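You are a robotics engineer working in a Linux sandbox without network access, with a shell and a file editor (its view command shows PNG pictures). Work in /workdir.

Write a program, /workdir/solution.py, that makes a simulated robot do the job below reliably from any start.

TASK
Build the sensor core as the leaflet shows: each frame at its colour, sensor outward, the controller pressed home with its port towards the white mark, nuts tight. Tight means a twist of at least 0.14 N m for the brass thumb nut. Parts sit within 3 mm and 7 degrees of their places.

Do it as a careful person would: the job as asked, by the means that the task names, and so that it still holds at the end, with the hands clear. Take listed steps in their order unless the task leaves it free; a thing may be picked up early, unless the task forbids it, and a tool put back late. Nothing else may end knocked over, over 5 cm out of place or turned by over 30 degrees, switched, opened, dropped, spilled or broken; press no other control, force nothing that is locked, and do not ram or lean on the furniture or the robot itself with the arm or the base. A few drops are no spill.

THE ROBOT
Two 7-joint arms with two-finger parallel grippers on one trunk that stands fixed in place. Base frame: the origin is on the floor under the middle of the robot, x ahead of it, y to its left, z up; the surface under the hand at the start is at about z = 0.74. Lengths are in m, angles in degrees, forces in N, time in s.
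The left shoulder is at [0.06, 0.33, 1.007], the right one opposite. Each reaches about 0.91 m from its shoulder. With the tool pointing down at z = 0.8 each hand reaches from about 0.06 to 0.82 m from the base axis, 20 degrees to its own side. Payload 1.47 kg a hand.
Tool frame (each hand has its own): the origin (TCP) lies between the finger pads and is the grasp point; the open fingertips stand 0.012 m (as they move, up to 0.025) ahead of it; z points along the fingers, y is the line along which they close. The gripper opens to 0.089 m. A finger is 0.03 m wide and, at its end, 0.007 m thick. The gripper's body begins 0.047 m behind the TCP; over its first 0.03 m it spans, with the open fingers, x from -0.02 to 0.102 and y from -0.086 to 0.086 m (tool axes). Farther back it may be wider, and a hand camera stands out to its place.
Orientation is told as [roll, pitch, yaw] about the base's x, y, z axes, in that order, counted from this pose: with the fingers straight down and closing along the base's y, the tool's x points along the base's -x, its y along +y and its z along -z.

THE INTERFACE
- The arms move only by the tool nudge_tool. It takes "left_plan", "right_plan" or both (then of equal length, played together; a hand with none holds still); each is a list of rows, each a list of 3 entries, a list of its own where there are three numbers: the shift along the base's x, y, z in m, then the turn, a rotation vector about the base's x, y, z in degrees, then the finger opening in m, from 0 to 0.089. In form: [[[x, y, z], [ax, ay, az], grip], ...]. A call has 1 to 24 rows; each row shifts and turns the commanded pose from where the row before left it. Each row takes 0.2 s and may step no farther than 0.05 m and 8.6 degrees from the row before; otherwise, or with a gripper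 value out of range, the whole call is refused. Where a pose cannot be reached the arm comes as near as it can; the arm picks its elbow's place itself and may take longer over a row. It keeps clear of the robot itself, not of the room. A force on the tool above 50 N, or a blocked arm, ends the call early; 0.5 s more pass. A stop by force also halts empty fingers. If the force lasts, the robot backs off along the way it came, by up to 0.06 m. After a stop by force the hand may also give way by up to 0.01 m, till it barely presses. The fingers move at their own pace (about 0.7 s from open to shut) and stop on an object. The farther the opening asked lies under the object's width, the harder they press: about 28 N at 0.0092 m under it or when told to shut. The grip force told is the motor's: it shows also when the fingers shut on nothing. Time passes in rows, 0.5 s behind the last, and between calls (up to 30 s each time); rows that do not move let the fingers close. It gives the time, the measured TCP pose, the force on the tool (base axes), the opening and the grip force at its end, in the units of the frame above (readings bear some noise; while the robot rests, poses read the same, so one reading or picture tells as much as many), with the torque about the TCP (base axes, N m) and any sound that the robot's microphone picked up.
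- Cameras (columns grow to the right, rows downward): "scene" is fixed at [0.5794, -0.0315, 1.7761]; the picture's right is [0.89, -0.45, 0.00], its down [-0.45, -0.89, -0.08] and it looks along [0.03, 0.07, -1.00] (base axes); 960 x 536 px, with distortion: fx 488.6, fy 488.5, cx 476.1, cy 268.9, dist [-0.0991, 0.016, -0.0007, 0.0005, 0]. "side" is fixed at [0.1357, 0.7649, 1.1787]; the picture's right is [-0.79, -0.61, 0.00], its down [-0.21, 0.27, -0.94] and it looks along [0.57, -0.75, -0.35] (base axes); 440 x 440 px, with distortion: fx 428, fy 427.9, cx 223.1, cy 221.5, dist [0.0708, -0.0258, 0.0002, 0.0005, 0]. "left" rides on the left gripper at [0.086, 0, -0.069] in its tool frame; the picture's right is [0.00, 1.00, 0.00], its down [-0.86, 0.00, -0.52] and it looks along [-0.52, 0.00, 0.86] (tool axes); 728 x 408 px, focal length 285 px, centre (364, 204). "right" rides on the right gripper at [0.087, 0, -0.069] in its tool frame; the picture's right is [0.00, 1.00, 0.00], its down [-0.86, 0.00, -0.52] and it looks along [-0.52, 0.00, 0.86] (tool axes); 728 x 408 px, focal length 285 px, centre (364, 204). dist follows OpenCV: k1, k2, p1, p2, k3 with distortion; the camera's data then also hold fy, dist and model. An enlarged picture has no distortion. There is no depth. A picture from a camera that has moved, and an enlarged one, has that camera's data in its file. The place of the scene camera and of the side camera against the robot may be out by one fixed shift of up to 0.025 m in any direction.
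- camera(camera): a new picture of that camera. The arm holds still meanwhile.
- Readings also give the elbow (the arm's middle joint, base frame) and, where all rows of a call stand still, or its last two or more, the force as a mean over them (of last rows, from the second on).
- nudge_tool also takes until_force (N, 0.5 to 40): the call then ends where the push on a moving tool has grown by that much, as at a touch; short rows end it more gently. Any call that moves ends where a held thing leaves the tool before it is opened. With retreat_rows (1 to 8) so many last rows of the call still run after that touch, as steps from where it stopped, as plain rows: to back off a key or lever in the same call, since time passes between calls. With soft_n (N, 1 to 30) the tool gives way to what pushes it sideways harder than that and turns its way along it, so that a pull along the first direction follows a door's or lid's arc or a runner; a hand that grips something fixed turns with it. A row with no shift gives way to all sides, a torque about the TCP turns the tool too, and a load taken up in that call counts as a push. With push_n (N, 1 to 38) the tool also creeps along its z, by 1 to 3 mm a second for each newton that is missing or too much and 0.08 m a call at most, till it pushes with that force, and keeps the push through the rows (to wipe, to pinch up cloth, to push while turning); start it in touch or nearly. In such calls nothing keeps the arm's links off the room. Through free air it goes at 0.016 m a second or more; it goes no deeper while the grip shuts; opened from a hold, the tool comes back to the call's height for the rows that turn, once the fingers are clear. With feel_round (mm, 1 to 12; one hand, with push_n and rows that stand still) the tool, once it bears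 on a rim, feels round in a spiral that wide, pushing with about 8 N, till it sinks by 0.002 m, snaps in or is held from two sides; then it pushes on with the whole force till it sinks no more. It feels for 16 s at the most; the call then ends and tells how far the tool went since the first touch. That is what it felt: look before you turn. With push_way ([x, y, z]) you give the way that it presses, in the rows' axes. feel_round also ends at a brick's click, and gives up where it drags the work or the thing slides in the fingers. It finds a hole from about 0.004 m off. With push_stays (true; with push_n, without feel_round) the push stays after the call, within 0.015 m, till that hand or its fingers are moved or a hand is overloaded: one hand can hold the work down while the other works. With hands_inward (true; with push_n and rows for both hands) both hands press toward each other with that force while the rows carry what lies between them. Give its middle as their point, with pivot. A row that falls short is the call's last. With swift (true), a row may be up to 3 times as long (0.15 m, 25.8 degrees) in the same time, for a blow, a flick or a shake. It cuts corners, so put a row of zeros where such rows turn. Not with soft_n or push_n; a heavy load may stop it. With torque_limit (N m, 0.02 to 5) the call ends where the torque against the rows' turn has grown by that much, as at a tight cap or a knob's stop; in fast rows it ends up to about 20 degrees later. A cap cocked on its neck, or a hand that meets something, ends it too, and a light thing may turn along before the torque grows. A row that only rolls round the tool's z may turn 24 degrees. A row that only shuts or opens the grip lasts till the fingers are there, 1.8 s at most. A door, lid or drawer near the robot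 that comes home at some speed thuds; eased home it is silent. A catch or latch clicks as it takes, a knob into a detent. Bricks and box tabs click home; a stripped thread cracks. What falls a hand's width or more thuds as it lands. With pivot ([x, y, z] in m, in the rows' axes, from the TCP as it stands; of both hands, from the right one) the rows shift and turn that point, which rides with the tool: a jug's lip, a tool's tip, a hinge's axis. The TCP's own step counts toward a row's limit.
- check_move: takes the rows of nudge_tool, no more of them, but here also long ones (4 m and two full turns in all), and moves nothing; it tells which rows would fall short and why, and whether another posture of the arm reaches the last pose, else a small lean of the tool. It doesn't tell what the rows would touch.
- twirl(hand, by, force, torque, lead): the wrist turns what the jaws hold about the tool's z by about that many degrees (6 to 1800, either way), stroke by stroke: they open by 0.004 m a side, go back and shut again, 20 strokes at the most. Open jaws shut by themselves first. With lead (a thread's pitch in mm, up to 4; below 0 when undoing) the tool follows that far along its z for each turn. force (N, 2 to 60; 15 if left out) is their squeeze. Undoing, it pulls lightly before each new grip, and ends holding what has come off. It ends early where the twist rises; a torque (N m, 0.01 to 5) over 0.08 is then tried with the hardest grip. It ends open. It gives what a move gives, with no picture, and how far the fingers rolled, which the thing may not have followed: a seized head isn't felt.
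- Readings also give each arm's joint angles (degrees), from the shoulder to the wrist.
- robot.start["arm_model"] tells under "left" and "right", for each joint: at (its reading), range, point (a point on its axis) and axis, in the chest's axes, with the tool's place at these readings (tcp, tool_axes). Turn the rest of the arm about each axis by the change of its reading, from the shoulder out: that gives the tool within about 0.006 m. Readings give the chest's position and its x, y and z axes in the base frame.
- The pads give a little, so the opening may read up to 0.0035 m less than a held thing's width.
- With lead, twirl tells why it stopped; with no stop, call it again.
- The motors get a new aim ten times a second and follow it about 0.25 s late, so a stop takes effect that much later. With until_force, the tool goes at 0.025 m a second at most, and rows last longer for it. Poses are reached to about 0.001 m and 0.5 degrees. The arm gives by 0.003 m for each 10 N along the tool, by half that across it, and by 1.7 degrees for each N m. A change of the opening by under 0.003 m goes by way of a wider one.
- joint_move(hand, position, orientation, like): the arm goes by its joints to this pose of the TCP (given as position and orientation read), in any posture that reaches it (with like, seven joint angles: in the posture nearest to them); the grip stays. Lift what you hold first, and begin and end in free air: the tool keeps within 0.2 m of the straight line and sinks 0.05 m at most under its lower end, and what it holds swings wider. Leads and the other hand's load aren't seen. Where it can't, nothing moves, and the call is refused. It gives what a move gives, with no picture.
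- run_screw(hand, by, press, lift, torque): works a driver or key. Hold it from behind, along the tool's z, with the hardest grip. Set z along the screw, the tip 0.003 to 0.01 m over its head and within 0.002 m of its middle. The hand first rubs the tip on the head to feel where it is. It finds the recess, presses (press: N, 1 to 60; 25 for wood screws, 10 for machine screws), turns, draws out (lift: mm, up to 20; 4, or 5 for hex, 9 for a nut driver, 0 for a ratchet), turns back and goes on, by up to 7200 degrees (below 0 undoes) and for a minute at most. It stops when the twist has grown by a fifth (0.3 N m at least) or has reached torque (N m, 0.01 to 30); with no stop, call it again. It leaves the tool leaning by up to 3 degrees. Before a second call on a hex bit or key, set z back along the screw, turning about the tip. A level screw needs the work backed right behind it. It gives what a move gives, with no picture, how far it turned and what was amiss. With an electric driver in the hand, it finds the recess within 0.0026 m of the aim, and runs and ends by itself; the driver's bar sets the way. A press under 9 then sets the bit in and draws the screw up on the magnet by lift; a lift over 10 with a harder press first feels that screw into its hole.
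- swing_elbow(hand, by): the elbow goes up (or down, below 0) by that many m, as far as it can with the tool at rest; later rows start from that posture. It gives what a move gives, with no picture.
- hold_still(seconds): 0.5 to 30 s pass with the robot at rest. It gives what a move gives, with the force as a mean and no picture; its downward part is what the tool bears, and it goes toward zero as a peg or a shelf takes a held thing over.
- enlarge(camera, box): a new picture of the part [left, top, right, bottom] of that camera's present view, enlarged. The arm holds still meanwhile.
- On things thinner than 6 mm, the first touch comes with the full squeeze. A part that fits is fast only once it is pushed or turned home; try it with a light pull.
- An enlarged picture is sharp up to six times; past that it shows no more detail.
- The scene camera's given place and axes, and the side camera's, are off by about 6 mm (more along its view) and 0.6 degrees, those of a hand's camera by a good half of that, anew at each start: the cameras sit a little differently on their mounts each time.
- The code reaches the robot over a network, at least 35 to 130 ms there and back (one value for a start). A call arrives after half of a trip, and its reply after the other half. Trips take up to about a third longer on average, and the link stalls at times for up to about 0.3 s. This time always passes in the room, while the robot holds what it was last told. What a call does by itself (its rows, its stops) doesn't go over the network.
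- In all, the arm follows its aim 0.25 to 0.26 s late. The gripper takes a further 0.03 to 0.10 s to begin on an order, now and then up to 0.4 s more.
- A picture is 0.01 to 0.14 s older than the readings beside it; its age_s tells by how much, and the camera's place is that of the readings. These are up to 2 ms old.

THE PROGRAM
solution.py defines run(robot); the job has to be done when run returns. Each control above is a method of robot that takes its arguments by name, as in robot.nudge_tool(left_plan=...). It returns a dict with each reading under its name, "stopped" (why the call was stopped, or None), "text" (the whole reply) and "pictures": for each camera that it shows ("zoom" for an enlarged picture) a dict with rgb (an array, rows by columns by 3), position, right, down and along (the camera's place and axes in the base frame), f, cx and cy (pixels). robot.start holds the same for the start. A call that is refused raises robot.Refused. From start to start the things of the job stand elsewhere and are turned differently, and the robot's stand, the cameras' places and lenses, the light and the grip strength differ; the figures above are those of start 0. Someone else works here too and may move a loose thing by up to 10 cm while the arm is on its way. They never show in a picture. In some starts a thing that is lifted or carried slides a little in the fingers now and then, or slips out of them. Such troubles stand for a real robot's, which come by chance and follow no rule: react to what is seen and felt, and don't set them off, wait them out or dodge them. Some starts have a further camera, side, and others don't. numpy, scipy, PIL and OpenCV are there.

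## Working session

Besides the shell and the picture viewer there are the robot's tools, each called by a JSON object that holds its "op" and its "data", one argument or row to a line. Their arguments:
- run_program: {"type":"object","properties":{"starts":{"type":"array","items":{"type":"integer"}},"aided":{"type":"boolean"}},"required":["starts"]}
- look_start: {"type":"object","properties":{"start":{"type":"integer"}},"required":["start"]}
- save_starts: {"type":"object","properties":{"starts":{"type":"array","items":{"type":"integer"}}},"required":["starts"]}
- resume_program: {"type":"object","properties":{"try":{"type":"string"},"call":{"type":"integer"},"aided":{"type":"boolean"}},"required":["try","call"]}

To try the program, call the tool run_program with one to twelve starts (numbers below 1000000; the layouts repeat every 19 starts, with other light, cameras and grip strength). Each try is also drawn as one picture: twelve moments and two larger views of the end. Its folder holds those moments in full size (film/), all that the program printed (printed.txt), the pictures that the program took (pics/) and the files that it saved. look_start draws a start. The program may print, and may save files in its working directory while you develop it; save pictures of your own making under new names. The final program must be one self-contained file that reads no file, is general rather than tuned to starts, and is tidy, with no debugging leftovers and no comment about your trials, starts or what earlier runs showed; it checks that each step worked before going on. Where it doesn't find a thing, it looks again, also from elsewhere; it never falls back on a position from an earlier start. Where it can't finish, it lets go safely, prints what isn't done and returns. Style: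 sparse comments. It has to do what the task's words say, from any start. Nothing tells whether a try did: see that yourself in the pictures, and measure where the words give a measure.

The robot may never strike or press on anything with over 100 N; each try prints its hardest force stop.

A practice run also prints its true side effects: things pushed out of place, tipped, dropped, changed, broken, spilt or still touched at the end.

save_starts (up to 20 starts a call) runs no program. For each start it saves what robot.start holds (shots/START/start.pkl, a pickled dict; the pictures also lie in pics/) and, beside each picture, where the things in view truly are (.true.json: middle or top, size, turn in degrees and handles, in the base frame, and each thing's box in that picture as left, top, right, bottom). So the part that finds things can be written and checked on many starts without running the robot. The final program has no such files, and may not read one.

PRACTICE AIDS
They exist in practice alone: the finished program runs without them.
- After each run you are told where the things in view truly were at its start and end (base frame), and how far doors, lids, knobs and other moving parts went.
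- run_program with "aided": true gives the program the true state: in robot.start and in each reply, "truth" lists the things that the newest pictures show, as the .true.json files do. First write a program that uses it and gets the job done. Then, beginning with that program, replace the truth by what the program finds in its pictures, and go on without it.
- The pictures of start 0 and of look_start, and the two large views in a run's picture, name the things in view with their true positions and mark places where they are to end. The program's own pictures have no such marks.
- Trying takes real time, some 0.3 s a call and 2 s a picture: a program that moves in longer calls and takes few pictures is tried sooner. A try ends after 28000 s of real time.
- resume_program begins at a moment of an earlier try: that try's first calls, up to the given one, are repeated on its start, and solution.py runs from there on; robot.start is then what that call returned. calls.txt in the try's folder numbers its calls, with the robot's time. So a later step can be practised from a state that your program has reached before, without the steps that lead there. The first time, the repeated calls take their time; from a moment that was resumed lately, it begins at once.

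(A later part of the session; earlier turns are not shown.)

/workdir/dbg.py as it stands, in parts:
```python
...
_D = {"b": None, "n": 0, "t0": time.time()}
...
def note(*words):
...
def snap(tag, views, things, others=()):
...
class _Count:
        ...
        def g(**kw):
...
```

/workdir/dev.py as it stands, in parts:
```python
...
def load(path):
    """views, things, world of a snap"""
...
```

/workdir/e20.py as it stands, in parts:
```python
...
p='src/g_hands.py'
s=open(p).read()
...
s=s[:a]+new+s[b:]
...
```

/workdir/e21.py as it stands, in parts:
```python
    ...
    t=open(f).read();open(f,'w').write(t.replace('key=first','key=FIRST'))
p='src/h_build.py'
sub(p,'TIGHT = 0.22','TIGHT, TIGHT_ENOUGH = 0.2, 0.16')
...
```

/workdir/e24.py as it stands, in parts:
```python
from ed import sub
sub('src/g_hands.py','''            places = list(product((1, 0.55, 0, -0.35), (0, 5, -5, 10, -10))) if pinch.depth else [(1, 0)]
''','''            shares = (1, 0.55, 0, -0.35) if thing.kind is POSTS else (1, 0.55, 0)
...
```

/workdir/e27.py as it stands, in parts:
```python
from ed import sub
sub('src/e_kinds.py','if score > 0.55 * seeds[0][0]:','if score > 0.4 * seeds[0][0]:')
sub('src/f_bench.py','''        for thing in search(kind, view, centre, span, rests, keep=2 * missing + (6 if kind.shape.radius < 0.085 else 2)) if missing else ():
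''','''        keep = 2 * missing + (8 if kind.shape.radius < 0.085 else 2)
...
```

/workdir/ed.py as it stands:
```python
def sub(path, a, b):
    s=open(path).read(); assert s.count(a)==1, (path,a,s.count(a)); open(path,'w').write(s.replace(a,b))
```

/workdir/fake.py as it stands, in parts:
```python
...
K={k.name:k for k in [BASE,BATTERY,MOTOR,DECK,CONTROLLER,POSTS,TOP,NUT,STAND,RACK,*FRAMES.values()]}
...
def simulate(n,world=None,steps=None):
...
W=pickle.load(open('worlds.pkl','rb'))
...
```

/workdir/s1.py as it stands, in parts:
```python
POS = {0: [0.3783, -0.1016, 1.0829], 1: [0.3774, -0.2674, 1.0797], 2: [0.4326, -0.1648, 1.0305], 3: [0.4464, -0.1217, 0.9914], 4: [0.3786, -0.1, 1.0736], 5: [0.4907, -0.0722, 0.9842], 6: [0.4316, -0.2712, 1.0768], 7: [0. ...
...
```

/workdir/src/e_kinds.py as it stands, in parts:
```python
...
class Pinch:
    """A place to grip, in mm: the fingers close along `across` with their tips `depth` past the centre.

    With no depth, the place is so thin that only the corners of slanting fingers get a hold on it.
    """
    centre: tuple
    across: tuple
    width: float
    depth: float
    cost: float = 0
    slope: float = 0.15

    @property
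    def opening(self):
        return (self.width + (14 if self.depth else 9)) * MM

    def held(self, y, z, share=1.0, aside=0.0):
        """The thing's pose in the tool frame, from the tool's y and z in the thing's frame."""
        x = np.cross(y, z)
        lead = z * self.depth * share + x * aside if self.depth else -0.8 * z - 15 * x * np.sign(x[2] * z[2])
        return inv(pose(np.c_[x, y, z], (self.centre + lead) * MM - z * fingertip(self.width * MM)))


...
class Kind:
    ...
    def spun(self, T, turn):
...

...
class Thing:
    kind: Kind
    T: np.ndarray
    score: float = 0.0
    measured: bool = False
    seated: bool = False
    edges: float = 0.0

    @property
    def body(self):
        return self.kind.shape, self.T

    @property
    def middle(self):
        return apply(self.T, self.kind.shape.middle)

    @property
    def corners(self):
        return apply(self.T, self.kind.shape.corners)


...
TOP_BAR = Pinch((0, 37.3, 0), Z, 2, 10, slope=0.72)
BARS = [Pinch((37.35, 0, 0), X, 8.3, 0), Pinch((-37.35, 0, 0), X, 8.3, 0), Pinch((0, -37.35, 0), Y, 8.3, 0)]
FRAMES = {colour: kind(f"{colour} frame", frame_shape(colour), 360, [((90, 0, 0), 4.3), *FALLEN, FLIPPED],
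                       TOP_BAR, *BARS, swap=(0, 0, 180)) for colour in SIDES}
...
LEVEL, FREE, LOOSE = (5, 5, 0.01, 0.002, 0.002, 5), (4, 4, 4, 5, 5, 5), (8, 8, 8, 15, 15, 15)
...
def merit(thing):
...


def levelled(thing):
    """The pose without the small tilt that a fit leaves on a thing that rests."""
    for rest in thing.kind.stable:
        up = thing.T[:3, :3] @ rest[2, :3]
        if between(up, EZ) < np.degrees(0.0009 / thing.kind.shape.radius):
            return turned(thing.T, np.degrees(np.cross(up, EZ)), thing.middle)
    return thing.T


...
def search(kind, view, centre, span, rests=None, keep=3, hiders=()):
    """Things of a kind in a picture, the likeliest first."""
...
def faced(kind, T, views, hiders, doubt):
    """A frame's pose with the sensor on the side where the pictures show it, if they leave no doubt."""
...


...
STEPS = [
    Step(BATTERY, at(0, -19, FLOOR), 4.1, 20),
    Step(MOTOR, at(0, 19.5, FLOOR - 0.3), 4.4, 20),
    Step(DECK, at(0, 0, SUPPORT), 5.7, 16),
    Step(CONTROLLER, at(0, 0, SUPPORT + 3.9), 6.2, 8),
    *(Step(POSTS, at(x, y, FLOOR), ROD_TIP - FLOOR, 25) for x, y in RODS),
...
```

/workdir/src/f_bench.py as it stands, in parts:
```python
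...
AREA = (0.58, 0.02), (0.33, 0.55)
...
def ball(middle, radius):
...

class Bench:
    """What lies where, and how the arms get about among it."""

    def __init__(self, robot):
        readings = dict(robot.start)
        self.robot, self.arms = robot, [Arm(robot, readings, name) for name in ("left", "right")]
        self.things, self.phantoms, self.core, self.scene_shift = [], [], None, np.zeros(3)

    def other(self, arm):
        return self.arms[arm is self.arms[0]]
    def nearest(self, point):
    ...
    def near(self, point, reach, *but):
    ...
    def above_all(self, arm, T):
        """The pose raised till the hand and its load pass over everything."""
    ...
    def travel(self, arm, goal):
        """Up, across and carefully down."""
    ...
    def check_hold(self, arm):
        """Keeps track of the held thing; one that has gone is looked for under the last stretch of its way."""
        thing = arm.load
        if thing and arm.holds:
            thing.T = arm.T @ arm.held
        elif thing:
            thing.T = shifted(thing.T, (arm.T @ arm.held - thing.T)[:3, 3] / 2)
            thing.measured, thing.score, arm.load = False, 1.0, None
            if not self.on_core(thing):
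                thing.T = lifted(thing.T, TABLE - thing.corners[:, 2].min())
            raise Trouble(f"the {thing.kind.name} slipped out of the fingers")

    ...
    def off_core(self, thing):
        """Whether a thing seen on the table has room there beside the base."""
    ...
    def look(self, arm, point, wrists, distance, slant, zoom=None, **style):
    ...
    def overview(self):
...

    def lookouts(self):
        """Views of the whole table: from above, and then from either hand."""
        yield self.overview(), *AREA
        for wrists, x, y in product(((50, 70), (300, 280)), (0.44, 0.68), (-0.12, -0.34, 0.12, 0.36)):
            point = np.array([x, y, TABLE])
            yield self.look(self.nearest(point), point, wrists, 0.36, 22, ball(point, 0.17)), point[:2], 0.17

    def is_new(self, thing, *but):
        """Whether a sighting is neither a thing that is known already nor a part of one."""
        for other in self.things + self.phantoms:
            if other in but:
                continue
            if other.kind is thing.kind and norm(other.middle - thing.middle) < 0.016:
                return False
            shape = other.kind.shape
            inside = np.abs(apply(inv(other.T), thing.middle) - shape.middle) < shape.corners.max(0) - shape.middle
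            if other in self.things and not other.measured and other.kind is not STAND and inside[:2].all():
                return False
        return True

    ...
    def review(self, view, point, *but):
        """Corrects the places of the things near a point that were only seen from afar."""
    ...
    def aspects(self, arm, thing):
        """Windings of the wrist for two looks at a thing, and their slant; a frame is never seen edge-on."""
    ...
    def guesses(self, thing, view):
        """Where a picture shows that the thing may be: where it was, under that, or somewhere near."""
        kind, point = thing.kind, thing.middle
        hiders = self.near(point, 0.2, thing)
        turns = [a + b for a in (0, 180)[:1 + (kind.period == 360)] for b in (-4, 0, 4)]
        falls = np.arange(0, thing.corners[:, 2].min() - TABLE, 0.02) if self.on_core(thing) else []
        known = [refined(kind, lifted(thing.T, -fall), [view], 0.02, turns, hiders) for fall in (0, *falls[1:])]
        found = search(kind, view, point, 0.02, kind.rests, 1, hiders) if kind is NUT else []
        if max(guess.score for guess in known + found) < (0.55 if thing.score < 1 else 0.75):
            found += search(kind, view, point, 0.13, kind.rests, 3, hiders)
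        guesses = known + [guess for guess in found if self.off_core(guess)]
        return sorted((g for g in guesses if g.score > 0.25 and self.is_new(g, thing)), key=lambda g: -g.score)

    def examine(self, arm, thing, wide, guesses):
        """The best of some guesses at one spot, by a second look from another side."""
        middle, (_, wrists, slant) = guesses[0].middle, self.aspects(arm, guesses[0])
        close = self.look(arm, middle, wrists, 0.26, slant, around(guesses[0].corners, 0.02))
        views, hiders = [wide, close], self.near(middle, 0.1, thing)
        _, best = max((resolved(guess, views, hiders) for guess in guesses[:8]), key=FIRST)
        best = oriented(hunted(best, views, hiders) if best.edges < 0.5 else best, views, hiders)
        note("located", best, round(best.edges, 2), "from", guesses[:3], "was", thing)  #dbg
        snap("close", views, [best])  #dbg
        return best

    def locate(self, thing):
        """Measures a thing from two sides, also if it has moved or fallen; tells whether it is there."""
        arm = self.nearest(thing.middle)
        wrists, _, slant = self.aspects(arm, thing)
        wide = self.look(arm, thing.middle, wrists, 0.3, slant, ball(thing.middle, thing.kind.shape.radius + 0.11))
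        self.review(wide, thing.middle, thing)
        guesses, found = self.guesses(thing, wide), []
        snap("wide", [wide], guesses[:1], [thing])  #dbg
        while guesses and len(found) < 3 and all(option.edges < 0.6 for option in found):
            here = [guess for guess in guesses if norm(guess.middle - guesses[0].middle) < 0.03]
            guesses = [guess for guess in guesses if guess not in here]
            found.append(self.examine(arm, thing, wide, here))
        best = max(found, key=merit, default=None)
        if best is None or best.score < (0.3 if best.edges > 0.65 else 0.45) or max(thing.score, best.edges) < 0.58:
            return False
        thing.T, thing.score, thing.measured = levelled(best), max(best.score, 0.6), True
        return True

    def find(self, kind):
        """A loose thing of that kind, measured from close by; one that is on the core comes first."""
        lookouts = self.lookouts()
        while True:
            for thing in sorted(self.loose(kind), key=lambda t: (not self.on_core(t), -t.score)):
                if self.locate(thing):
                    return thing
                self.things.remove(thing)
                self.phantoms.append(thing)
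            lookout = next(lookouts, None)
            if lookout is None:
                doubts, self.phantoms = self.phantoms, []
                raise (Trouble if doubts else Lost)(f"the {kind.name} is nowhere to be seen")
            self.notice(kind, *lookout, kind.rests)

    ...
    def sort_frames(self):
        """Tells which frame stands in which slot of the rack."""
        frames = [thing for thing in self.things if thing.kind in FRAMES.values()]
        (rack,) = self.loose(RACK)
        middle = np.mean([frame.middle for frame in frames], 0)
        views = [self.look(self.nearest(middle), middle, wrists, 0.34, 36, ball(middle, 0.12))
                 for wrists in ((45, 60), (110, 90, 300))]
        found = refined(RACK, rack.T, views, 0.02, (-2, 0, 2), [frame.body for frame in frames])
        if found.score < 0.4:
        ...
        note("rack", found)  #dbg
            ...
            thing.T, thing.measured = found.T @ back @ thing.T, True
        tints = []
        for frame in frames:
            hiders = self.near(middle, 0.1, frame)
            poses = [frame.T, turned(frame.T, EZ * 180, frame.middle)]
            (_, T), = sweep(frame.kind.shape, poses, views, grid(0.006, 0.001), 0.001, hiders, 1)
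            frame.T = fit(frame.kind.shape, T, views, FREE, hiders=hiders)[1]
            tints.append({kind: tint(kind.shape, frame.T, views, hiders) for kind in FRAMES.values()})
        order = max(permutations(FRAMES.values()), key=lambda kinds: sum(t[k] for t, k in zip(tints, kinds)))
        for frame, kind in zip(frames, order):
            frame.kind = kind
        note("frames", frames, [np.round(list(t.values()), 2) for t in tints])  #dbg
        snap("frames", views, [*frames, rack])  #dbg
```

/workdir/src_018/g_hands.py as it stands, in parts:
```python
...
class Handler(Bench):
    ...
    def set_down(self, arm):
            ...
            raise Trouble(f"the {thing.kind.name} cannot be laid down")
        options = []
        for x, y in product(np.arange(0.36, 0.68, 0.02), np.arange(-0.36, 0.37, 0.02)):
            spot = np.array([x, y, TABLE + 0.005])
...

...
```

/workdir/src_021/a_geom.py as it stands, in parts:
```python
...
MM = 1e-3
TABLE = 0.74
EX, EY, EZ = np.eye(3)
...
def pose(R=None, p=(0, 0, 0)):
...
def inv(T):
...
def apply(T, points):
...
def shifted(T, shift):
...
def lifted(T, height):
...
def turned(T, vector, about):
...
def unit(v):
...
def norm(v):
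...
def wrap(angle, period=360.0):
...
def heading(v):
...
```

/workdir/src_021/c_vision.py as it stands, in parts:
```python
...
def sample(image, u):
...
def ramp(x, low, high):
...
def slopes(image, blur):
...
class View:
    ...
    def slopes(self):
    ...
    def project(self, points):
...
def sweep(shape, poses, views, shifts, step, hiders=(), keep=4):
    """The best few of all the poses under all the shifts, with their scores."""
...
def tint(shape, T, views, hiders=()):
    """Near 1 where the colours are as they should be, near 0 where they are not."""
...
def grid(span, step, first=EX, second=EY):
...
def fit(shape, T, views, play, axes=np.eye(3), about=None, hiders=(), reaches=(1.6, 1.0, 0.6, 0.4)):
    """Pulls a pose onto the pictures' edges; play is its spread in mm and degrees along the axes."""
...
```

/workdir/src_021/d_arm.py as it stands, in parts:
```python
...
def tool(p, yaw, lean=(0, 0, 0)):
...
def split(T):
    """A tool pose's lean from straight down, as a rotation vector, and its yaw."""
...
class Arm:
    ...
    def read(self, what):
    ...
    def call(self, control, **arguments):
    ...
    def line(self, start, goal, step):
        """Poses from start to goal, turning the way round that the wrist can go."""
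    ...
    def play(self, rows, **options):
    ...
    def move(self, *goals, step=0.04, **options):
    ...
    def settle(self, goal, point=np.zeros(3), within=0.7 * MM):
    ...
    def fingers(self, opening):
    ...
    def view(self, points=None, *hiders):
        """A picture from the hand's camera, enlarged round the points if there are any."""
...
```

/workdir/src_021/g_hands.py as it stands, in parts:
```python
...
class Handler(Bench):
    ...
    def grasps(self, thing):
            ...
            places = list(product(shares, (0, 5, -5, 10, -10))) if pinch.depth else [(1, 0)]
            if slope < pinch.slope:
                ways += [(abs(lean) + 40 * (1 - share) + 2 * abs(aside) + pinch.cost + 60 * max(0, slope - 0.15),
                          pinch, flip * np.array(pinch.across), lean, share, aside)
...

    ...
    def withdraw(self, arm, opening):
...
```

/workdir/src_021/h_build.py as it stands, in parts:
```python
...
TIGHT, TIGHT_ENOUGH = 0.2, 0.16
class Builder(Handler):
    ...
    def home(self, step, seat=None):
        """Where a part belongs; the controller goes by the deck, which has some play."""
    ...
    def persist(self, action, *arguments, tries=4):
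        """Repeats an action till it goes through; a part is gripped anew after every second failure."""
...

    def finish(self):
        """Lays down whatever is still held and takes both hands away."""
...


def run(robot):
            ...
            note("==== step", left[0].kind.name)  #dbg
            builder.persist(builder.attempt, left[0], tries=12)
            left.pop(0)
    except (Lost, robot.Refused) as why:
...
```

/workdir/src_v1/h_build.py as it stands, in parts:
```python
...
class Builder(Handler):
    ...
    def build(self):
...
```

```bash
cd /workdir && grep -v "snap\|feel\|slide" runs/021_start30/log.txt | tail -22 | cut -c1-220; python3 - <<'E'
import re,glob,numpy as np,collections
R=collections.defaultdict(list)
for d in glob.glob('/workdir/runs/02[01]_start*')+glob.glob('/workdir/runs/019_start*'):
    L=open(d+'/log.txt').read().split('\n')
    for i,l in enumerate(L):
        m=re.search(r'located <([a-z ]+) \(.*?\) s([\d.]+)> ([\d.]+) from .* was <.*s([\d.]+)>',l)
        if m:
            nxt=[x for x in L[i+1:i+12] if 'snap' not in x and ' off ' not in x][:4]
            ok=len(nxt)>3 and 'grasp' in nxt[0] and any('gripped' in x and float(x.split()[3])>1 for x in nxt)
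            if ok: R[m[1].split()[-1] if 'top' not in m[1] else 'top',m[4]=='1.00'].append((float(m[3]),float(m[2])))
for k,v in sorted(R.items()):
    v=np.array(v);print(k,len(v),'edges',np.sort(v[:,0])[:7],'med',np.median(v[:,0]),'score',np.sort(v[:,1])[:5])
E
```

```text
1209 #510 located <controller (442.8,275.6,755.9|77.8 t82.9) s0.28> 0.45 from [<controller (442.8,272.3,753.7|76.7 t80.0) s0.39>] was <controller (439.0,255.5,753.7|79.9 t80.0) s0.65>
1221 #513 located <controller (472.6,206.2,752.1|-13.1 t89.9) s0.44> 0.42 from [<controller (466.9,207.7,753.7|-7.4 t80.0) s0.36>] was <controller (439.0,255.5,753.7|79.9 t80.0) s0.65>
1238 #517 noticed <controller (520.2,-135.2,753.7|-47.8 t80.0) s0.64>
1264 #523 located <controller (574.7,-244.3,735.0|160.9 t13.4) s0.20> 0.17 from [<controller (570.4,-246.2,740.0|166.7) s0.36> <controller (547.5,-239.6,753.7|-69.4 t80.0) s0.31>] was <controller (520.2,-135.2,753.7|-47.
1276 #526 noticed <controller (514.4,-182.1,753.7|107.9 t80.0) s0.65>
1288 #527 posture [23.0 -1.8 -0.38 119.8 -4.0 60.1 -118.5] [10.6 -1.8 11.9 119.7 -3.5 60.0 -118.9]
1303 #533 noticed <controller (843.4,14.5,753.7|145.1 t80.0) s0.63>
1320 #539 located <controller (834.3,91.9,767.1|13.6 t84.3) s0.53> 0.41 from [<controller (867.8,107.9,753.7|11.7 t80.0) s0.56> <controller (883.3,107.1,752.7|73.4 t180.0) s0.27> <controller (874.5,113.3,753.7|-163.6 t80
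1320 #539 TROUBLE the left hand cannot look there
1343 #548 located <controller (837.9,89.8,773.4|-1.2 t78.2) s0.35> 0.33 from [<controller (866.4,107.2,753.7|-0.0 t80.0) s0.47> <controller (880.4,107.4,752.7|-112.0 t180.0) s0.34>] was <controller (843.4,14.5,753.7|145.
1343 #548 TROUBLE the left hand cannot look there
1367 #557 located <controller (892.4,107.7,748.4|-108.5 t72.2) s0.52> 0.33 from [<controller (867.8,107.8,753.7|11.8 t80.0) s0.57> <controller (880.8,107.2,752.7|67.4 t180.0) s0.44> <controller (885.1,106.8,753.7|-115.0 
1367 #557 TROUBLE the left hand cannot look there
1391 #566 located <controller (830.6,90.2,770.1|-158.8 t80.8) s0.51> 0.41 from [<controller (866.4,106.7,753.7|0.2 t80.0) s0.47> <controller (880.5,106.8,752.7|67.8 t180.0) s0.43> <controller (880.9,107.3,740.0|82.7) s0.
1391 #566 TROUBLE the left hand cannot look there
1413 #575 located <controller (838.3,91.4,771.4|-167.4 t69.0) s0.53> 0.42 from [<controller (875.9,113.1,753.7|-169.2 t80.0) s0.43> <controller (866.8,107.3,753.7|0.1 t80.0) s0.37> <controller (883.2,110.3,752.7|-104.2 t
1413 #575 TROUBLE the left hand cannot look there
1438 #584 located <controller (836.1,91.4,768.5|-162.8 t81.8) s0.49> 0.39 from [<controller (867.8,109.9,753.7|17.3 t80.0) s0.46> <controller (883.3,110.0,752.7|-104.1 t180.0) s0.35>] was <controller (843.4,14.5,753.7|14
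1447 #587 located <controller (853.5,78.5,779.7|47.3 t47.1) s0.41> 0.53 from [<controller (875.4,92.4,753.7|56.1 t80.0) s0.40>] was <controller (843.4,14.5,753.7|145.1 t80.0) s0.63>
1447 #587 TROUBLE the left hand cannot look there
1471 #596 located <controller (894.9,117.5,742.8|-101.2 t173.1) s0.19> 0.32 from [<controller (868.8,112.4,753.7|14.2 t80.0) s0.51> <controller (883.5,110.3,752.7|-103.8 t180.0) s0.29>] was <controller (843.4,14.5,753.7|
1471 #596 TROUBLE the left hand cannot look there
('battery', False) 15 edges [0.69 0.72 0.75 0.77 0.77 0.78 0.79] med 0.81 score [0.73 0.73 0.8  0.82 0.82]
('battery', True) 2 edges [0.74 0.89] med 0.815 score [0.79 0.82]
('controller', False) 17 edges [0.7  0.71 0.74 0.76 0.76 0.76 0.78] med 0.78 score [0.72 0.75 0.75 0.75 0.76]
('controller', True) 2 edges [0.81 0.82] med 0.815 score [0.8  0.89]
('deck', False) 12 edges [0.77 0.78 0.79 0.8  0.81 0.81 0.81] med 0.81 score [0.86 0.87 0.87 0.88 0.88]
('deck', True) 1 edges [0.83] med 0.83 score [0.89]
('frame', False) 45 edges [0.6  0.63 0.63 0.63 0.64 0.65 0.65] med 0.69 score [0.76 0.76 0.77 0.78 0.78]
('frame', True) 1 edges [0.69] med 0.69 score [0.82]
('motor', False) 12 edges [0.62 0.65 0.72 0.72 0.72 0.73 0.73] med 0.73 score [0.57 0.59 0.62 0.62 0.63]
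('motor', True) 4 edges [0.5  0.69 0.7  0.79] med 0.695 score [0.51 0.55 0.63 0.67]
('nut', False) 58 edges [0.72 0.72 0.76 0.76 0.76 0.76 0.77] med 0.83 score [0.73 0.77 0.77 0.78 0.79]
('post', False) 44 edges [0.71 0.74 0.74 0.75 0.75 0.76 0.76] med 0.8 score [0.7  0.72 0.72 0.73 0.77]
('top', False) 10 edges [0.74 0.79 0.82 0.82 0.83 0.84 0.84] med 0.835 score [0.66 0.67 0.68 0.7  0.7 ]
```

```bash
cd /workdir && cat > e1.py <<'E'
from ed import sub
F='src/f_bench.py'
# facing
sub(F,'''            poses = [frame.T, turned(frame.T, EZ * 180, frame.middle)]
            (_, T), = sweep(frame.kind.shape, poses, views, grid(0.006, 0.001), 0.001, hiders, 1)
            frame.T = fit(frame.kind.shape, T, views, FREE, hiders=hiders)[1]
            tints.append({kind: tint(kind.shape, frame.T, views, hiders) for kind in FRAMES.values()})
        order = max(permutations(FRAMES.values()), key=lambda kinds: sum(t[k] for t, k in zip(tints, kinds)))
        for frame, kind in zip(frames, order):
            frame.kind = kind
        note("frames", frames, [np.round(list(t.values()), 2) for t in tints])  #dbg
''','''            (_, T), = sweep(frame.kind.shape, [frame.T], views, grid(0.006, 0.001), 0.001, hiders, 1)
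            frame.T = fit(frame.kind.shape, T, views, FREE, hiders=hiders)[1]
            ways = [(kind, faced(kind, frame.T, views, hiders, 0)) for kind in FRAMES.values()]
            options.append([Thing(kind, T, tint(kind.shape, T, views, hiders)) for kind, T in ways])
        orders = ([row[k] for row, k in zip(options, order)] for order in permutations(range(4)))
        for frame, seen in zip(frames, max(orders, key=lambda order: sum(seen.score for seen in order))):
            frame.kind, frame.T = seen.kind, seen.T
        note("frames", frames, [np.round([t.score for t in row], 2) for row in options])  #dbg
''')
sub(F,'''        tints = []
        for frame in frames:''','''        options = []
        for frame in frames:''')
# traces
sub(F,'''class Bench:
''','''def traces(before, after, size):
    """Up to three places where the table has gained a thing of about that size, the plainest first."""
    x, y = np.meshgrid(*(np.arange(middle - span, middle + span, MM) for middle, span in zip(*AREA)))
    points = np.dstack([x, y, np.full_like(x, TABLE + 0.01)])
    old, new = (sample(view.tones, view.project(points)) for view in (before, after))
    change, present = (np.linalg.norm(np.dstack(slopes(image, 1.3)), axis=-1) for image in (new - old, new))
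    gain = cv2.GaussianBlur(ramp(np.minimum(change, present), 0.015, 0.05), (0, 0), 0.5 * size / MM)
    for _ in range(3):
        place = points[np.unravel_index(gain.argmax(), gain.shape)]
        note("trace", place * 1e3, float(gain.max()))  #dbg
        if gain.max() > 0.03:
            yield place
        gain[np.linalg.norm(points - place, axis=-1) < 1.5 * size + 0.01] = 0


class Bench:
''')
sub(F,'''        self.things, self.phantoms, self.core, self.scene_shift = [], [], None, np.zeros(3)
''','''        self.things, self.phantoms, self.scene_shift = [], [], np.zeros(3)
        self.core = self.before = None
''')
sub(F,'''            thing.measured, thing.score, arm.load = False, 1.0, None
''','''            thing.measured, thing.fallen, thing.score, arm.load = False, True, 1.0, None
''')
sub(F,'''        """Whether a sighting is neither a thing that is known already nor a part of one."""
''','''        """Whether a sighting is within reach, and neither a thing that is known already nor a part of one."""
        if norm((thing.middle - self.nearest(thing.middle).shoulder)[:2]) > 0.82 and thing.kind.pinches:
            return False
''')
sub(F,'''        if max(guess.score for guess in known + found) < (0.55 if thing.score < 1 else 0.75):
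            found += search(kind, view, point, 0.13, kind.rests, 3, hiders)
        guesses = known + [guess for guess in found if self.off_core(guess)]
        return sorted((g for g in guesses if g.score > 0.25 and self.is_new(g, thing)), key=lambda g: -g.score)
''','''        if max(guess.score for guess in known + found) < (0.75 if thing.fallen else 0.55):
            found += search(kind, view, point, 0.13, kind.rests, 3, hiders)
        return known + [guess for guess in found if self.off_core(guess)]

    def landings(self, thing, view):
        """How a picture shows that a fallen thing may lie at its place, on the table or on what stands there."""
        kind, point = thing.kind, thing.middle
        top = max([TABLE, *(apply(T, shape.corners)[:, 2].max() for shape, T in self.near(point, 0, thing))])
        rests = [lifted(rest, height) for rest in kind.rests for height in np.arange(0, top - TABLE + 0.01, 0.025)]
        return search(kind, view, point, 0.02 + kind.shape.radius / 2, rests, 2, self.near(point, 0.2, thing))
''')
a=open(F).read()
i,j=a.index('    def locate(self, thing):'),a.index('    def find(self, kind):')
a=a[:i]+'''    def sightings(self, thing, guessing, expected):
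        """What close looks show of a thing; a poor match counts only just where the thing is expected."""
        arm, point, found = self.nearest(thing.middle), thing.middle, []
        wrists, _, slant = self.aspects(arm, thing)
        wide = self.look(arm, point, wrists, 0.3, slant, ball(point, thing.kind.shape.radius + 0.11))
        self.review(wide, point, thing)
        guesses = sorted((guess for guess in guessing(thing, wide) if guess.score > 0.25 and self.is_new(guess, thing)),
                         key=lambda guess: -guess.score)
        snap("wide", [wide], guesses[:1], [thing])  #dbg
        for _ in range(3):
            if guesses and not any(map(sure, found)):
                here = [guess for guess in guesses if norm(guess.middle - guesses[0].middle) < 0.03]
                guesses = [guess for guess in guesses if guess not in here]
                found.append(self.examine(thing, wide, here))
        return [seen for seen in found
                if sure(seen) or expected and merit(seen) > 0.2 and norm((seen.middle - point)[:2]) < 0.03]

    def locate(self, thing):
        """Measures a thing from two sides, also if it has moved or fallen; tells whether it is there."""
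        found, T, middle = [], thing.T, thing.middle
        for place in traces(self.before, self.overview(), thing.kind.shape.radius) if thing.fallen else ():
            thing.T = lifted(shifted(T, place - middle), middle[2] - thing.kind.shape.radius - place[2])
            found += self.sightings(thing, self.landings, True)
            if any(map(sure, found)):
                break
        else:
            thing.T = T
            found += self.sightings(thing, self.guesses, thing.measured)
        if found:
            best = max(found, key=merit)
            thing.T, thing.score, thing.measured, thing.fallen = levelled(best), max(best.score, 0.6), True, False
        return bool(found)

'''+a[j:]
open(F,'w').write(a)
sub(F,'''            thing.T = lifted(shifted(T, place - middle), middle[2] - thing.kind.shape.radius - place[2])
''','''            thing.T = shifted(T, place - middle)
''')
sub(F,'''    def examine(self, arm, thing, wide, guesses):
        """The best of some guesses at one spot, by a second look from another side."""
        middle, (_, wrists, slant) = guesses[0].middle, self.aspects(arm, guesses[0])
''','''    def examine(self, arm, thing, wide, guesses):
        """The best of some guesses at one spot, by a second look from another side."""
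        middle = guesses[0].middle
        arm = arm if norm(arm.shoulder - middle) < 0.8 else self.nearest(middle)
        _, wrists, slant = self.aspects(arm, guesses[0])
''')
sub(F,'found.append(self.examine(thing, wide, here))','found.append(self.examine(arm, thing, wide, here))')
E='src/e_kinds.py'
sub(E,'''    edges: float = 0.0
''','''    edges: float = 0.0
    fallen: bool = False
''')
sub(E,'''def levelled(thing):''','''def sure(thing):
    return thing.edges > 0.58 and thing.score > (0.3 if thing.edges > 0.68 else 0.45)


def levelled(thing):''')
sub(E,'    slope: float = 0.15\n','    slope: float = 0.6\n')
sub(E,'''BARS = [Pinch((37.35, 0, 0), X, 8.3, 0), Pinch((-37.35, 0, 0), X, 8.3, 0), Pinch((0, -37.35, 0), Y, 8.3, 0)]''',
 '''BARS = [Pinch(tuple(37.35 * way), tuple(way), 8.3, 0, slope=0.3) for way in (EX, -EX, -EY)]''')
sub('src/g_hands.py','''            if slope < pinch.slope:
''','''            if slope < pinch.slope and (pinch.depth or abs(up[2]) > 0.45):
''')
sub('src/h_build.py','''            builder.persist(builder.attempt, left[0], tries=12)
''','''            builder.build(left[0])
''')
sub('src/h_build.py','''    def finish(self):''','''    def build(self, step):
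        self.persist(self.remember)
        self.persist(self.attempt, step, tries=12)

    def finish(self):''')
sub(F,'''    def lookouts(self):''','''    def remember(self):
        """Keeps a view of the table by which to tell where a thing has fallen."""
        self.before = self.overview()

    def lookouts(self):''')
E
python3 e1.py && grep -n "def examine" -A14 src/f_bench.py
```

```text
230:    def examine(self, arm, thing, wide, guesses):
231-        """The best of some guesses at one spot, by a second look from another side."""
232-        middle = guesses[0].middle
233-        arm = arm if norm(arm.shoulder - middle) < 0.8 else self.nearest(middle)
234-        _, wrists, slant = self.aspects(arm, guesses[0])
235-        close = self.look(arm, middle, wrists, 0.26, slant, around(guesses[0].corners, 0.02))
236-        views, hiders = [wide, close], self.near(middle, 0.1, thing)
237-        _, best = max((resolved(guess, views, hiders) for guess in guesses[:8]), key=FIRST)
238-        best = oriented(hunted(best, views, hiders) if best.edges < 0.5 else best, views, hiders)
239-        note("located", best, round(best.edges, 2), "from", guesses[:3], "was", thing)  #dbg
240-        snap("close", views, [best])  #dbg
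241-        return best
242-
243-    def sightings(self, thing, guessing, expected):
244-        """What close looks show of a thing; a poor match counts only just where the thing is expected."""
```

```bash
cd /workdir && cat > e1.py <<'E'
from ed import sub
F='src/f_bench.py'
sub(F,'''    def examine(self, arm, thing, wide, guesses):
        """The best of some guesses at one spot, by a second look from another side."""
        middle = guesses[0].middle
        arm = arm if norm(arm.shoulder - middle) < 0.8 else self.nearest(middle)
''','''    def examine(self, thing, wide, guesses):
        """The best of some guesses at one spot, by a second look from another side."""
        middle = guesses[0].middle
        arm = self.nearest(middle)
''')
sub(F,'found.append(self.examine(arm, thing, wide, here))','found.append(self.examine(thing, wide, here))')
sub(F,'''        found, T, middle = [], thing.T, thing.middle
''','''        found, T = [], thing.T
''')
sub(F,'thing.T = shifted(T, place - middle)','thing.T = pose(p=place)')
E
python3 e1.py
cat > t41.py <<'E'
from dev import *
from dev import _f
import dev,sys,re,multiprocessing as mp
dev.note=lambda *a:None
def job(f):
    views,things,world=load(f)
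    b=Bench.__new__(Bench);b.things=world
    frames=[t for t in world if t.kind in FRAMES.values()]
    middle=np.mean([t.middle for t in frames],0);out=[]
    log=open(f.rsplit('/',1)[0]+'/log.txt').read()
    for fr in frames:
        hiders=b.near(middle,.1,fr)
        a,c=[tint(fr.kind.shape,T,views,hiders) for T in (fr.T,fr.kind.spun(fr.T,EY*180))]
        T=faced(fr.kind,fr.T,views,hiders,0)
        m=re.search(r'located <'+fr.kind.name+r' \(([-\d.]+),([-\d.]+),([-\d.]+)\|([-\d.]+)',log)
        d=abs(wrap(heading(T[:3,0])-float(m[4]))) if m else -1
        out.append(f"{a:.2f}/{c:.2f}:{'ok' if 0<=d<10 else '??' if d<0 else 'WRONG'}")
    return f[5:17]+' '+' '.join(out)
fs=sorted(f for r in sys.argv[1:] for f in glob.glob(f'runs/{r}_start*/k*_frames.pkl'))
with mp.Pool(2) as p:
    for r in p.imap(job,fs): print(r,flush=True)
E
python3 t41.py 021 018 019
```

```text
018_start0/k 0.51/0.74:ok 0.37/0.60:ok 0.56/0.95:ok 0.63/0.83:ok
018_start1/k 0.19/0.53:WRONG 0.43/0.51:WRONG 0.45/0.08:ok 0.73/0.88:WRONG
018_start12/ 0.52/0.14:ok 0.33/0.53:ok 0.49/0.83:ok 0.55/0.90:ok
018_start14/ 0.56/0.94:ok 0.55/0.94:ok 0.34/0.56:ok 0.41/0.61:ok
018_start15/ 0.37/0.62:ok 0.49/0.81:ok 0.57/0.97:ok 0.56/0.77:ok
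018_start16/ -0.18/0.82:ok 0.40/0.70:WRONG 0.26/0.79:ok 0.50/0.64:WRONG
018_start2/k 0.42/0.69:ok 0.50/0.83:ok 0.54/0.89:ok 0.58/0.94:ok
018_start4/k 0.55/0.80:ok 0.56/0.96:ok 0.49/0.81:ok 0.41/0.68:ok
018_start6/k 0.85/-0.06:ok 0.36/0.48:WRONG 0.56/0.26:ok 0.45/0.60:ok
018_start7/k 0.42/0.69:ok 0.34/0.56:ok 0.53/0.90:ok 0.62/0.91:ok
018_start8/k 0.53/0.81:WRONG 0.56/0.96:ok 0.50/0.83:ok 0.41/0.68:ok
018_start9/k 0.57/0.88:ok 0.59/0.97:ok 0.55/0.91:ok 0.46/0.77:ok
019_start0/k 0.32/0.53:ok 0.37/0.61:?? 0.56/0.95:?? 0.57/0.88:??
019_start1/k 0.53/0.31:ok 0.44/0.51:?? 0.46/0.09:?? 0.72/0.89:??
019_start10/ 0.34/0.57:ok 0.44/0.72:ok 0.57/0.97:?? 0.53/0.73:??
019_start11/ 0.48/0.79:?? 0.55/0.91:?? 0.59/0.97:?? 0.57/0.87:??
019_start13/ 0.36/0.59:ok 0.45/0.75:ok 0.56/0.96:?? 0.60/0.81:??
019_start2/k 0.44/0.72:?? 0.51/0.84:?? 0.54/0.89:?? 0.58/0.90:??
019_start3/k 0.46/0.76:?? 0.57/0.94:?? 0.59/0.96:?? 0.57/0.90:??
019_start4/k 0.55/0.73:ok 0.54/0.88:ok 0.50/0.82:ok 0.41/0.68:ok
019_start5/k 0.47/0.72:?? 0.35/0.57:?? 0.53/0.88:?? 0.55/0.93:??
019_start6/k 0.85/-0.01:ok 0.37/0.50:ok 0.57/0.28:?? 0.51/0.64:??
019_start7/k 0.44/0.71:?? 0.33/0.55:?? 0.54/0.92:?? 0.61/0.92:??
019_start8/k 0.58/0.88:?? 0.54/0.89:?? 0.51/0.84:?? 0.37/0.61:??
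021_start20/ 0.07/0.32:ok 0.21/0.44:ok 0.55/0.21:ok 0.73/0.54:ok
021_start21/ 0.40/0.67:ok 0.49/0.81:ok 0.54/0.89:ok 0.59/0.95:ok
021_start22/ 0.50/0.83:ok 0.57/0.94:ok 0.58/0.96:ok 0.60/0.87:ok
021_start24/ 0.47/0.71:ok 0.36/0.60:ok 0.53/0.87:ok 0.55/0.91:ok
021_start28/ 0.58/0.95:ok 0.59/0.97:ok 0.55/0.91:ok 0.28/0.47:ok
021_start29/ 0.34/0.56:ok 0.44/0.72:ok 0.57/0.97:ok 0.53/0.80:ok
021_start30/ 0.58/0.84:?? 0.59/0.97:?? 0.57/0.95:?? 0.49/0.82:??
021_start31/ 0.57/0.32:ok 0.34/0.55:ok 0.48/0.82:ok 0.54/0.91:ok
021_start32/ 0.36/0.59:ok 0.47/0.77:ok 0.57/0.97:ok 0.58/0.82:ok
021_start35/ 0.93/0.37:ok 0.51/0.70:ok 0.59/0.35:ok 0.45/0.65:ok
021_start36/ 0.40/0.66:ok 0.51/0.84:ok 0.54/0.89:ok 0.58/0.87:ok
021_start37/ 0.36/0.59:ok 0.43/0.70:ok 0.54/0.88:ok 0.57/0.93:ok
```

```bash
cd /workdir && cat > t42.py <<'E'
from fake import *
import fake,multiprocessing as mp,io,contextlib
def job(a):
    n,mode=a;rng=np.random.default_rng(n+100*mode);w=[]
    for name,T in W[n]:
        k=K[name]
        if k in FRAMES.values() and (mode==0 or rng.random()<.5): T=k.spun(T,EY*180)
        w.append((name,T))
    out=io.StringIO()
    with contextlib.redirect_stdout(out): simulate(n,w,STEPS[:12])
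    return f"m{mode} "+out.getvalue().strip()
with mp.Pool(2) as p:
    for r in p.imap(job,[(n,m) for m in map(int,sys.argv[1:]) for n in range(19)]): print(r,flush=True)
E
time timeout 570 python3 t42.py 0 1
```

```text
m0 0 t=882 calls=290 swings=112 room=2 j7=164 sag=4 near=0.19 cpu=22 bas:l*(0,0) bat:l mot:l20 dec:r20 con:l48*(28,0) con:l pos:r pos:r pos:r pos:r blu:l gre:l red:l yel:l
m0 1 t=830 calls=272 swings=107 room=15 j7=147 sag=0 near=0.12 cpu=19 bas:r*(0,0) bat:r mot:r dec:r con:l5 pos:r pos:r pos:r pos:r blu:l gre:l red:l yel:l
m0 2 t=885 calls=290 swings=112 room=3 j7=157 sag=0 near=0.17 cpu=20 bas:l*(0,0) bat:l23 mot:r dec:r con:l10*(10,0) con:l pos:r pos:r pos:r pos:r blu:l gre:l red:l yel:l
m0 3 t=806 calls=259 swings=106 room=3 j7=153 sag=0 near=0.13 cpu=18 bat:l mot:l dec:r5 con:l pos:l pos:r pos:r pos:r blu:l gre:l red:l yel:l
m0 4 t=805 calls=257 swings=104 room=3 j7=159 sag=0 near=0.21 cpu=18 bat:r mot:l dec:r20 con:l pos:r pos:r pos:r pos:r blu:l gre:l red:l yel:l
m0 5 t=805 calls=257 swings=104 room=4 j7=160 sag=0 near=0.17 cpu=17 bat:l28 mot:l dec:r con:l pos:l pos:r pos:r pos:r blu:l gre:l red:l yel:l
m0 6 t=874 calls=285 swings=109 room=29 j7=148 sag=3 near=0.17 cpu=18 bas:r*(0,0) bat:l mot:l dec:r con:r51*(21,0) con:r pos:r pos:r pos:r pos:r blu:l gre:l red:l yel:l
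m0 7 t=878 calls=284 swings=109 room=99 j7=156 sag=6 near=0.20 cpu=18 bas:l5*(5,0) bat:r mot:r5 dec:r35 con:r56*(28,0) con:r pos:r pos:r pos:r pos:r blu:l gre:l red:l yel:l
m0 8 t=791 calls=260 swings=106 room=2 j7=159 sag=3 near=0.19 cpu=20 bat:r43 mot:l dec:r con:l pos:l pos:r pos:r pos:r blu:l gre:l red:l yel:l
m0 9 t=846 calls=269 swings=104 room=3 j7=163 sag=0 near=0.20 cpu=19 bas:l*(0,0) bat:l28 mot:l dec:r con:l25 pos:r pos:r pos:r pos:r blu:l gre:l red:l yel:l
m0 10 t=819 calls=268 swings=102 room=3 j7=155 sag=0 near=0.17 cpu=18 bas:l*(0,0) bat:r mot:l dec:r con:l pos:r pos:r pos:r pos:r blu:l gre:l red:l yel:l
m0 11 t=782 calls=254 swings=102 room=12 j7=156 sag=0 near=0.16 cpu=16 bat:r mot:l dec:r con:r pos:r pos:r pos:r pos:r blu:l gre:l red:l yel:l
m0 12 t=889 calls=290 swings=112 room=2 j7=161 sag=0 near=0.19 cpu=23 bas:l*(0,0) bat:l mot:r dec:r15 con:l25*(15,0) con:l pos:r pos:r pos:r pos:r blu:l gre:l red:l yel:l
m0 13 t=817 calls=268 swings=104 room=5 j7=155 sag=0 near=0.17 cpu=16 bas:l*(0,0) bat:r mot:r dec:r con:l5 pos:r pos:r pos:r pos:r blu:l gre:l red:l yel:l
m0 14 t=887 calls=288 swings=110 room=3 j7=151 sag=0 near=0.16 cpu=21 bas:l*(0,0) bat:l mot:l dec:r30 con:l25*(15,0) con:r pos:l pos:r pos:r pos:r blu:l gre:l red:l yel:l
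m0 15 t=823 calls=273 swings=108 room=3 j7=158 sag=0 near=0.18 cpu=20 bas:l*(0,0) bat:l mot:l dec:r con:l pos:r pos:r pos:r pos:r blu:l gre:l red:l yel:l
m0 16 t=792 calls=252 swings=102 room=25 j7=149 sag=0 near=0.09 cpu=14 bat:r mot:r dec:r con:r pos:r pos:r pos:r pos:r blu:l gre:l red:l yel:l
m0 17 t=818 calls=270 swings=104 room=3 j7=163 sag=0 near=0.09 cpu=18 bas:l*(0,0) bat:r23 mot:l dec:r con:l pos:r pos:r pos:r pos:r blu:l gre:l red:l yel:l
m0 18 t=809 calls=269 swings=103 room=2 j7=155 sag=0 near=0.16 cpu=16 bas:l*(0,0) bat:r20 mot:l dec:r con:l pos:r pos:r pos:r pos:r blu:l gre:l red:l yel:l
m1 0 t=878 calls=290 swings=112 room=2 j7=164 sag=4 near=0.18 cpu=22 bas:l*(0,0) bat:l mot:l20 dec:r20 con:l48*(28,0) con:l pos:r pos:r pos:r pos:r blu:l gre:l red:l yel:l
m1 1 t=834 calls=272 swings=107 room=15 j7=147 sag=0 near=0.12 cpu=20 bas:r*(0,0) bat:r mot:r dec:r con:l5 pos:r pos:r pos:r pos:r blu:l gre:l red:l yel:l
m1 2 t=880 calls=288 swings=110 room=4 j7=157 sag=0 near=0.18 cpu=19 bas:l*(0,0) bat:l23 mot:r dec:r con:l10*(10,0) con:l pos:r pos:r pos:r pos:r blu:l gre:l red:l yel:l
m1 3 t=807 calls=259 swings=106 room=3 j7=153 sag=0 near=0.13 cpu=19 bat:l mot:l dec:r5 con:l pos:l pos:r pos:r pos:r blu:l gre:l red:l yel:l
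m1 4 t=801 calls=257 swings=104 room=3 j7=159 sag=0 near=0.21 cpu=17 bat:r mot:l dec:r20 con:l pos:r pos:r pos:r pos:r blu:l gre:l red:l yel:l
m1 5 t=841 calls=270 swings=105 room=3 j7=158 sag=0 near=0.16 cpu=16 bas:l*(0,0) bat:l28 mot:l dec:r con:l pos:l pos:r pos:r pos:r blu:l gre:l red:l yel:l
m1 6 t=878 calls=285 swings=109 room=29 j7=148 sag=3 near=0.17 cpu=17 bas:r*(0,0) bat:l mot:l dec:r con:r51*(21,0) con:r pos:r pos:r pos:r pos:r blu:l gre:l red:l yel:l
m1 7 t=886 calls=284 swings=109 room=99 j7=161 sag=6 near=0.20 cpu=19 bas:l5*(5,0) bat:r mot:r5 dec:r35 con:r56*(28,0) con:r pos:r pos:r pos:r pos:r blu:l gre:l red:l yel:l
m1 8 t=796 calls=260 swings=106 room=2 j7=159 sag=3 near=0.19 cpu=19 bat:r43 mot:l dec:r con:l pos:l pos:r pos:r pos:r blu:l gre:l red:l yel:l
m1 9 t=851 calls=269 swings=104 room=3 j7=163 sag=0 near=0.22 cpu=17 bas:l*(0,0) bat:l28 mot:l dec:r con:l25 pos:r pos:r pos:r pos:r blu:l gre:l red:l yel:l
m1 10 t=813 calls=269 swings=103 room=2 j7=161 sag=0 near=0.22 cpu=17 bas:l*(0,0) bat:r mot:l dec:r con:l pos:r pos:r pos:r pos:r blu:l gre:l red:l yel:l
m1 11 t=787 calls=254 swings=102 room=12 j7=156 sag=0 near=0.16 cpu=15 bat:r mot:l dec:r con:r pos:r pos:r pos:r pos:r blu:l gre:l red:l yel:l
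m1 12 t=889 calls=290 swings=112 room=2 j7=161 sag=0 near=0.19 cpu=26 bas:l*(0,0) bat:l mot:r dec:r15 con:l25*(15,0) con:l pos:r pos:r pos:r pos:r blu:l gre:l red:l yel:l
m1 13 t=820 calls=268 swings=104 room=5 j7=162 sag=0 near=0.17 cpu=20 bas:l*(0,0) bat:r mot:r dec:r con:l5 pos:r pos:r pos:r pos:r blu:l gre:l red:l yel:l
m1 14 t=885 calls=288 swings=110 room=3 j7=151 sag=0 near=0.16 cpu=21 bas:l*(0,0) bat:l mot:l dec:r30 con:l25*(15,0) con:r pos:l pos:r pos:r pos:r blu:l gre:l red:l yel:l
m1 15 t=835 calls=275 swings=109 room=3 j7=154 sag=0 near=0.19 cpu=20 bas:l*(0,0) bat:l mot:l dec:r con:l pos:r pos:r pos:r pos:r blu:l gre:l red:l yel:l
m1 16 t=794 calls=255 swings=103 room=25 j7=149 sag=0 near=0.13 cpu=12 bat:r mot:r dec:r con:r pos:r pos:r pos:r pos:r blu:l gre:l red:r yel:l
m1 17 t=812 calls=270 swings=104 room=3 j7=163 sag=0 near=0.09 cpu=17 bas:l*(0,0) bat:r23 mot:l dec:r con:l pos:r pos:r pos:r pos:r blu:l gre:l red:l yel:l
m1 18 t=780 calls=256 swings=102 room=3 j7=155 sag=0 near=0.16 cpu=16 bat:r20 mot:l dec:r con:l pos:r pos:r pos:r pos:r blu:l gre:l red:l yel:l
real	5m55.681s
user	11m34.748s
sys	0m0.647s
```

```bash
cd /workdir && head -1 s1.py > s3.py && cat >> s3.py <<'E'
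def scenario(b, steps, PLAN):
    n = min(POS, key=lambda n: norm(np.array(POS[n]) - b.robot.start["right_position"]))
    idx, drops = PLAN[n]
    note("scenario", n)
    _D["limit"] = PLAN.get("limit", 2700)
    lift0 = b.lift
    def lift(arm, height=0.025):
        lift0(arm, height)
        todo = drops.get(arm.load.kind.name.split()[0])
        spec = todo.pop(0) if todo else None
        if spec:
            up, far = spec
            top = b.above_all(arm, arm.aim)
            top = lifted(arm.aim, (top - arm.aim)[2, 3] * (1 if up == "core" else up))
            rows = arm.rows(arm.aim, arm.line(arm.aim, top, 0.02))
            if up == "core":
                arm.play(rows); b.check_hold(arm)
                goal = shifted(arm.aim, (apply(b.core.T, np.r_[far, 0] * MM) - arm.load.middle) * (1, 1, 0))
                b.travel(arm, goal)
                rows = arm.rows(arm.aim, [arm.aim])
            elif far:
                arm.play(rows); b.check_hold(arm)
                way = unit((b.core.middle - arm.load.middle) * (1, 1, 0))
                rows = arm.rows(arm.aim, arm.line(arm.aim, shifted(arm.aim, way * (far + 0.07)), 0.035))
            for r in rows[-3 if far else -2:]: r[2] = arm.pinch.width * MM + 0.005
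            arm.play(rows)
            b.robot.hold_still(seconds=1)
            arm.fingers(0)
            note("DROPPED", spec, arm.gap)
            b.check_hold(arm)
    b.lift = lift
    return n, [steps[i] for i in idx]
E
cp s3.py sc.py
cat >> s3.py <<'E'

def experiment(b, arm, step, runs):
    nut, arm.load = arm.load, None
    nut.T = b.home(step)
    place = (nut.T @ inv(arm.held))[:3, 3] + EZ * 0.001
    def tq(n):
        out = []
        for _ in range(n):
            arm.call("hold_still", seconds=0.5); out.append(arm.read("torque")[2])
        return np.array(out)
    def ready(dz):
        arm.fingers(0.034)
        T = tool(place + EZ * dz * MM, heading(place - arm.shoulder) + arm.side * 180 + 50)
        arm.move(T); arm.settle(T); arm.fingers(0)
        return split(arm.T)[1]
    def roll(dz):
        y0 = ready(dz); seen = []
        f0 = arm.force
        for _ in range(6):
            arm.play([[[0, 0, 0], [0, 0, -4], 0]] * 3); seen.append(arm.read("torque")[2])
        note("EXP roll dz", dz, "gap", arm.gap * 1e3, "grip", arm.read("grip_force"), "f", f0, arm.force, "tq", np.array(seen), "hold", tq(6), "turned", wrap(split(arm.T)[1] - y0))
    def limit(v, rate=3):
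        y0 = ready(0)
        why = arm.play([[[0, 0, 0], [0, 0, -rate], 0]] * 24, torque_limit=v)
        note("EXP limit", v, rate, "turned", wrap(split(arm.T)[1] - y0), "tq", arm.read("torque")[2], tq(3), why)
    total = 0
    for k in range(5):
        why = arm.call("twirl", hand=arm.name, by=900, force=15, lead=1, torque=TIGHT)["stopped"] or ""
        total += arm.readings.get("fingers rolled") or 0
        note("EXP twirl", arm.T, arm.readings.get("fingers rolled"), why)
        arm.aim = arm.T
        if k == 1:
            roll(0); limit(0.12)
        if why or total > 2700:
            break
        arm.fingers(0.034); arm.settle(tool(place, split(arm.T)[1]))
    limit(0.15); roll(0); roll(-2); roll(2)
    for v in (0.15, 0.18, 0.22, 0.3): limit(v)
    limit(0.18, 8)
    b.withdraw(arm, 0.034)

P4 = [4, 5, 6, 7]
def only(b, steps):
    C = "core"
    n, left = scenario(b, steps, {
        "limit": 3000,
        16: (P4 + [12, 13], {}), 10: (P4 + [12, 13], {}), 2: (P4 + [12, 13], {}), 12: (P4 + [12, 13], {}),
        11: ([0, 1, 2, 3], dict(battery=[(C, (10, 5))], motor=[(C, (-10, 10))], deck=[(C, (5, -8))], controller=[(C, (4, 6))])),
        5: ([0, 1, 2, 3], dict(battery=[(C, (-30, 20))], motor=[(C, (35, -20))], deck=[(C, (-25, 25))], controller=[(C, (-15, 25))])),
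        3: ([0, 1, 2, 3, 4, 5], dict(controller=[(C, (-8, -3))], post=[(C, (10, 20)), None, (C, (-30, 25))])),
        4: (P4 + [8, 9], dict(blue=[(1, 0)], green=[(1, 0.1)])),
        0: (P4 + [8, 9], dict(blue=[(1, 0.12)], green=[(1, 0)])),
        13: (P4 + [8, 9], dict(blue=[(1, 0.05)], green=[(C, (20, 20))])),
        7: (P4 + [12, 13], dict(top=[(C, (12, -10))], nut=[(C, (45, 0))])),
    })
    if n in (16, 10, 2, 12):
        b.tighten = lambda arm, step, runs: experiment(b, arm, step, runs)
    return left
E
./mk s3.py
```

```text
(no output)
```

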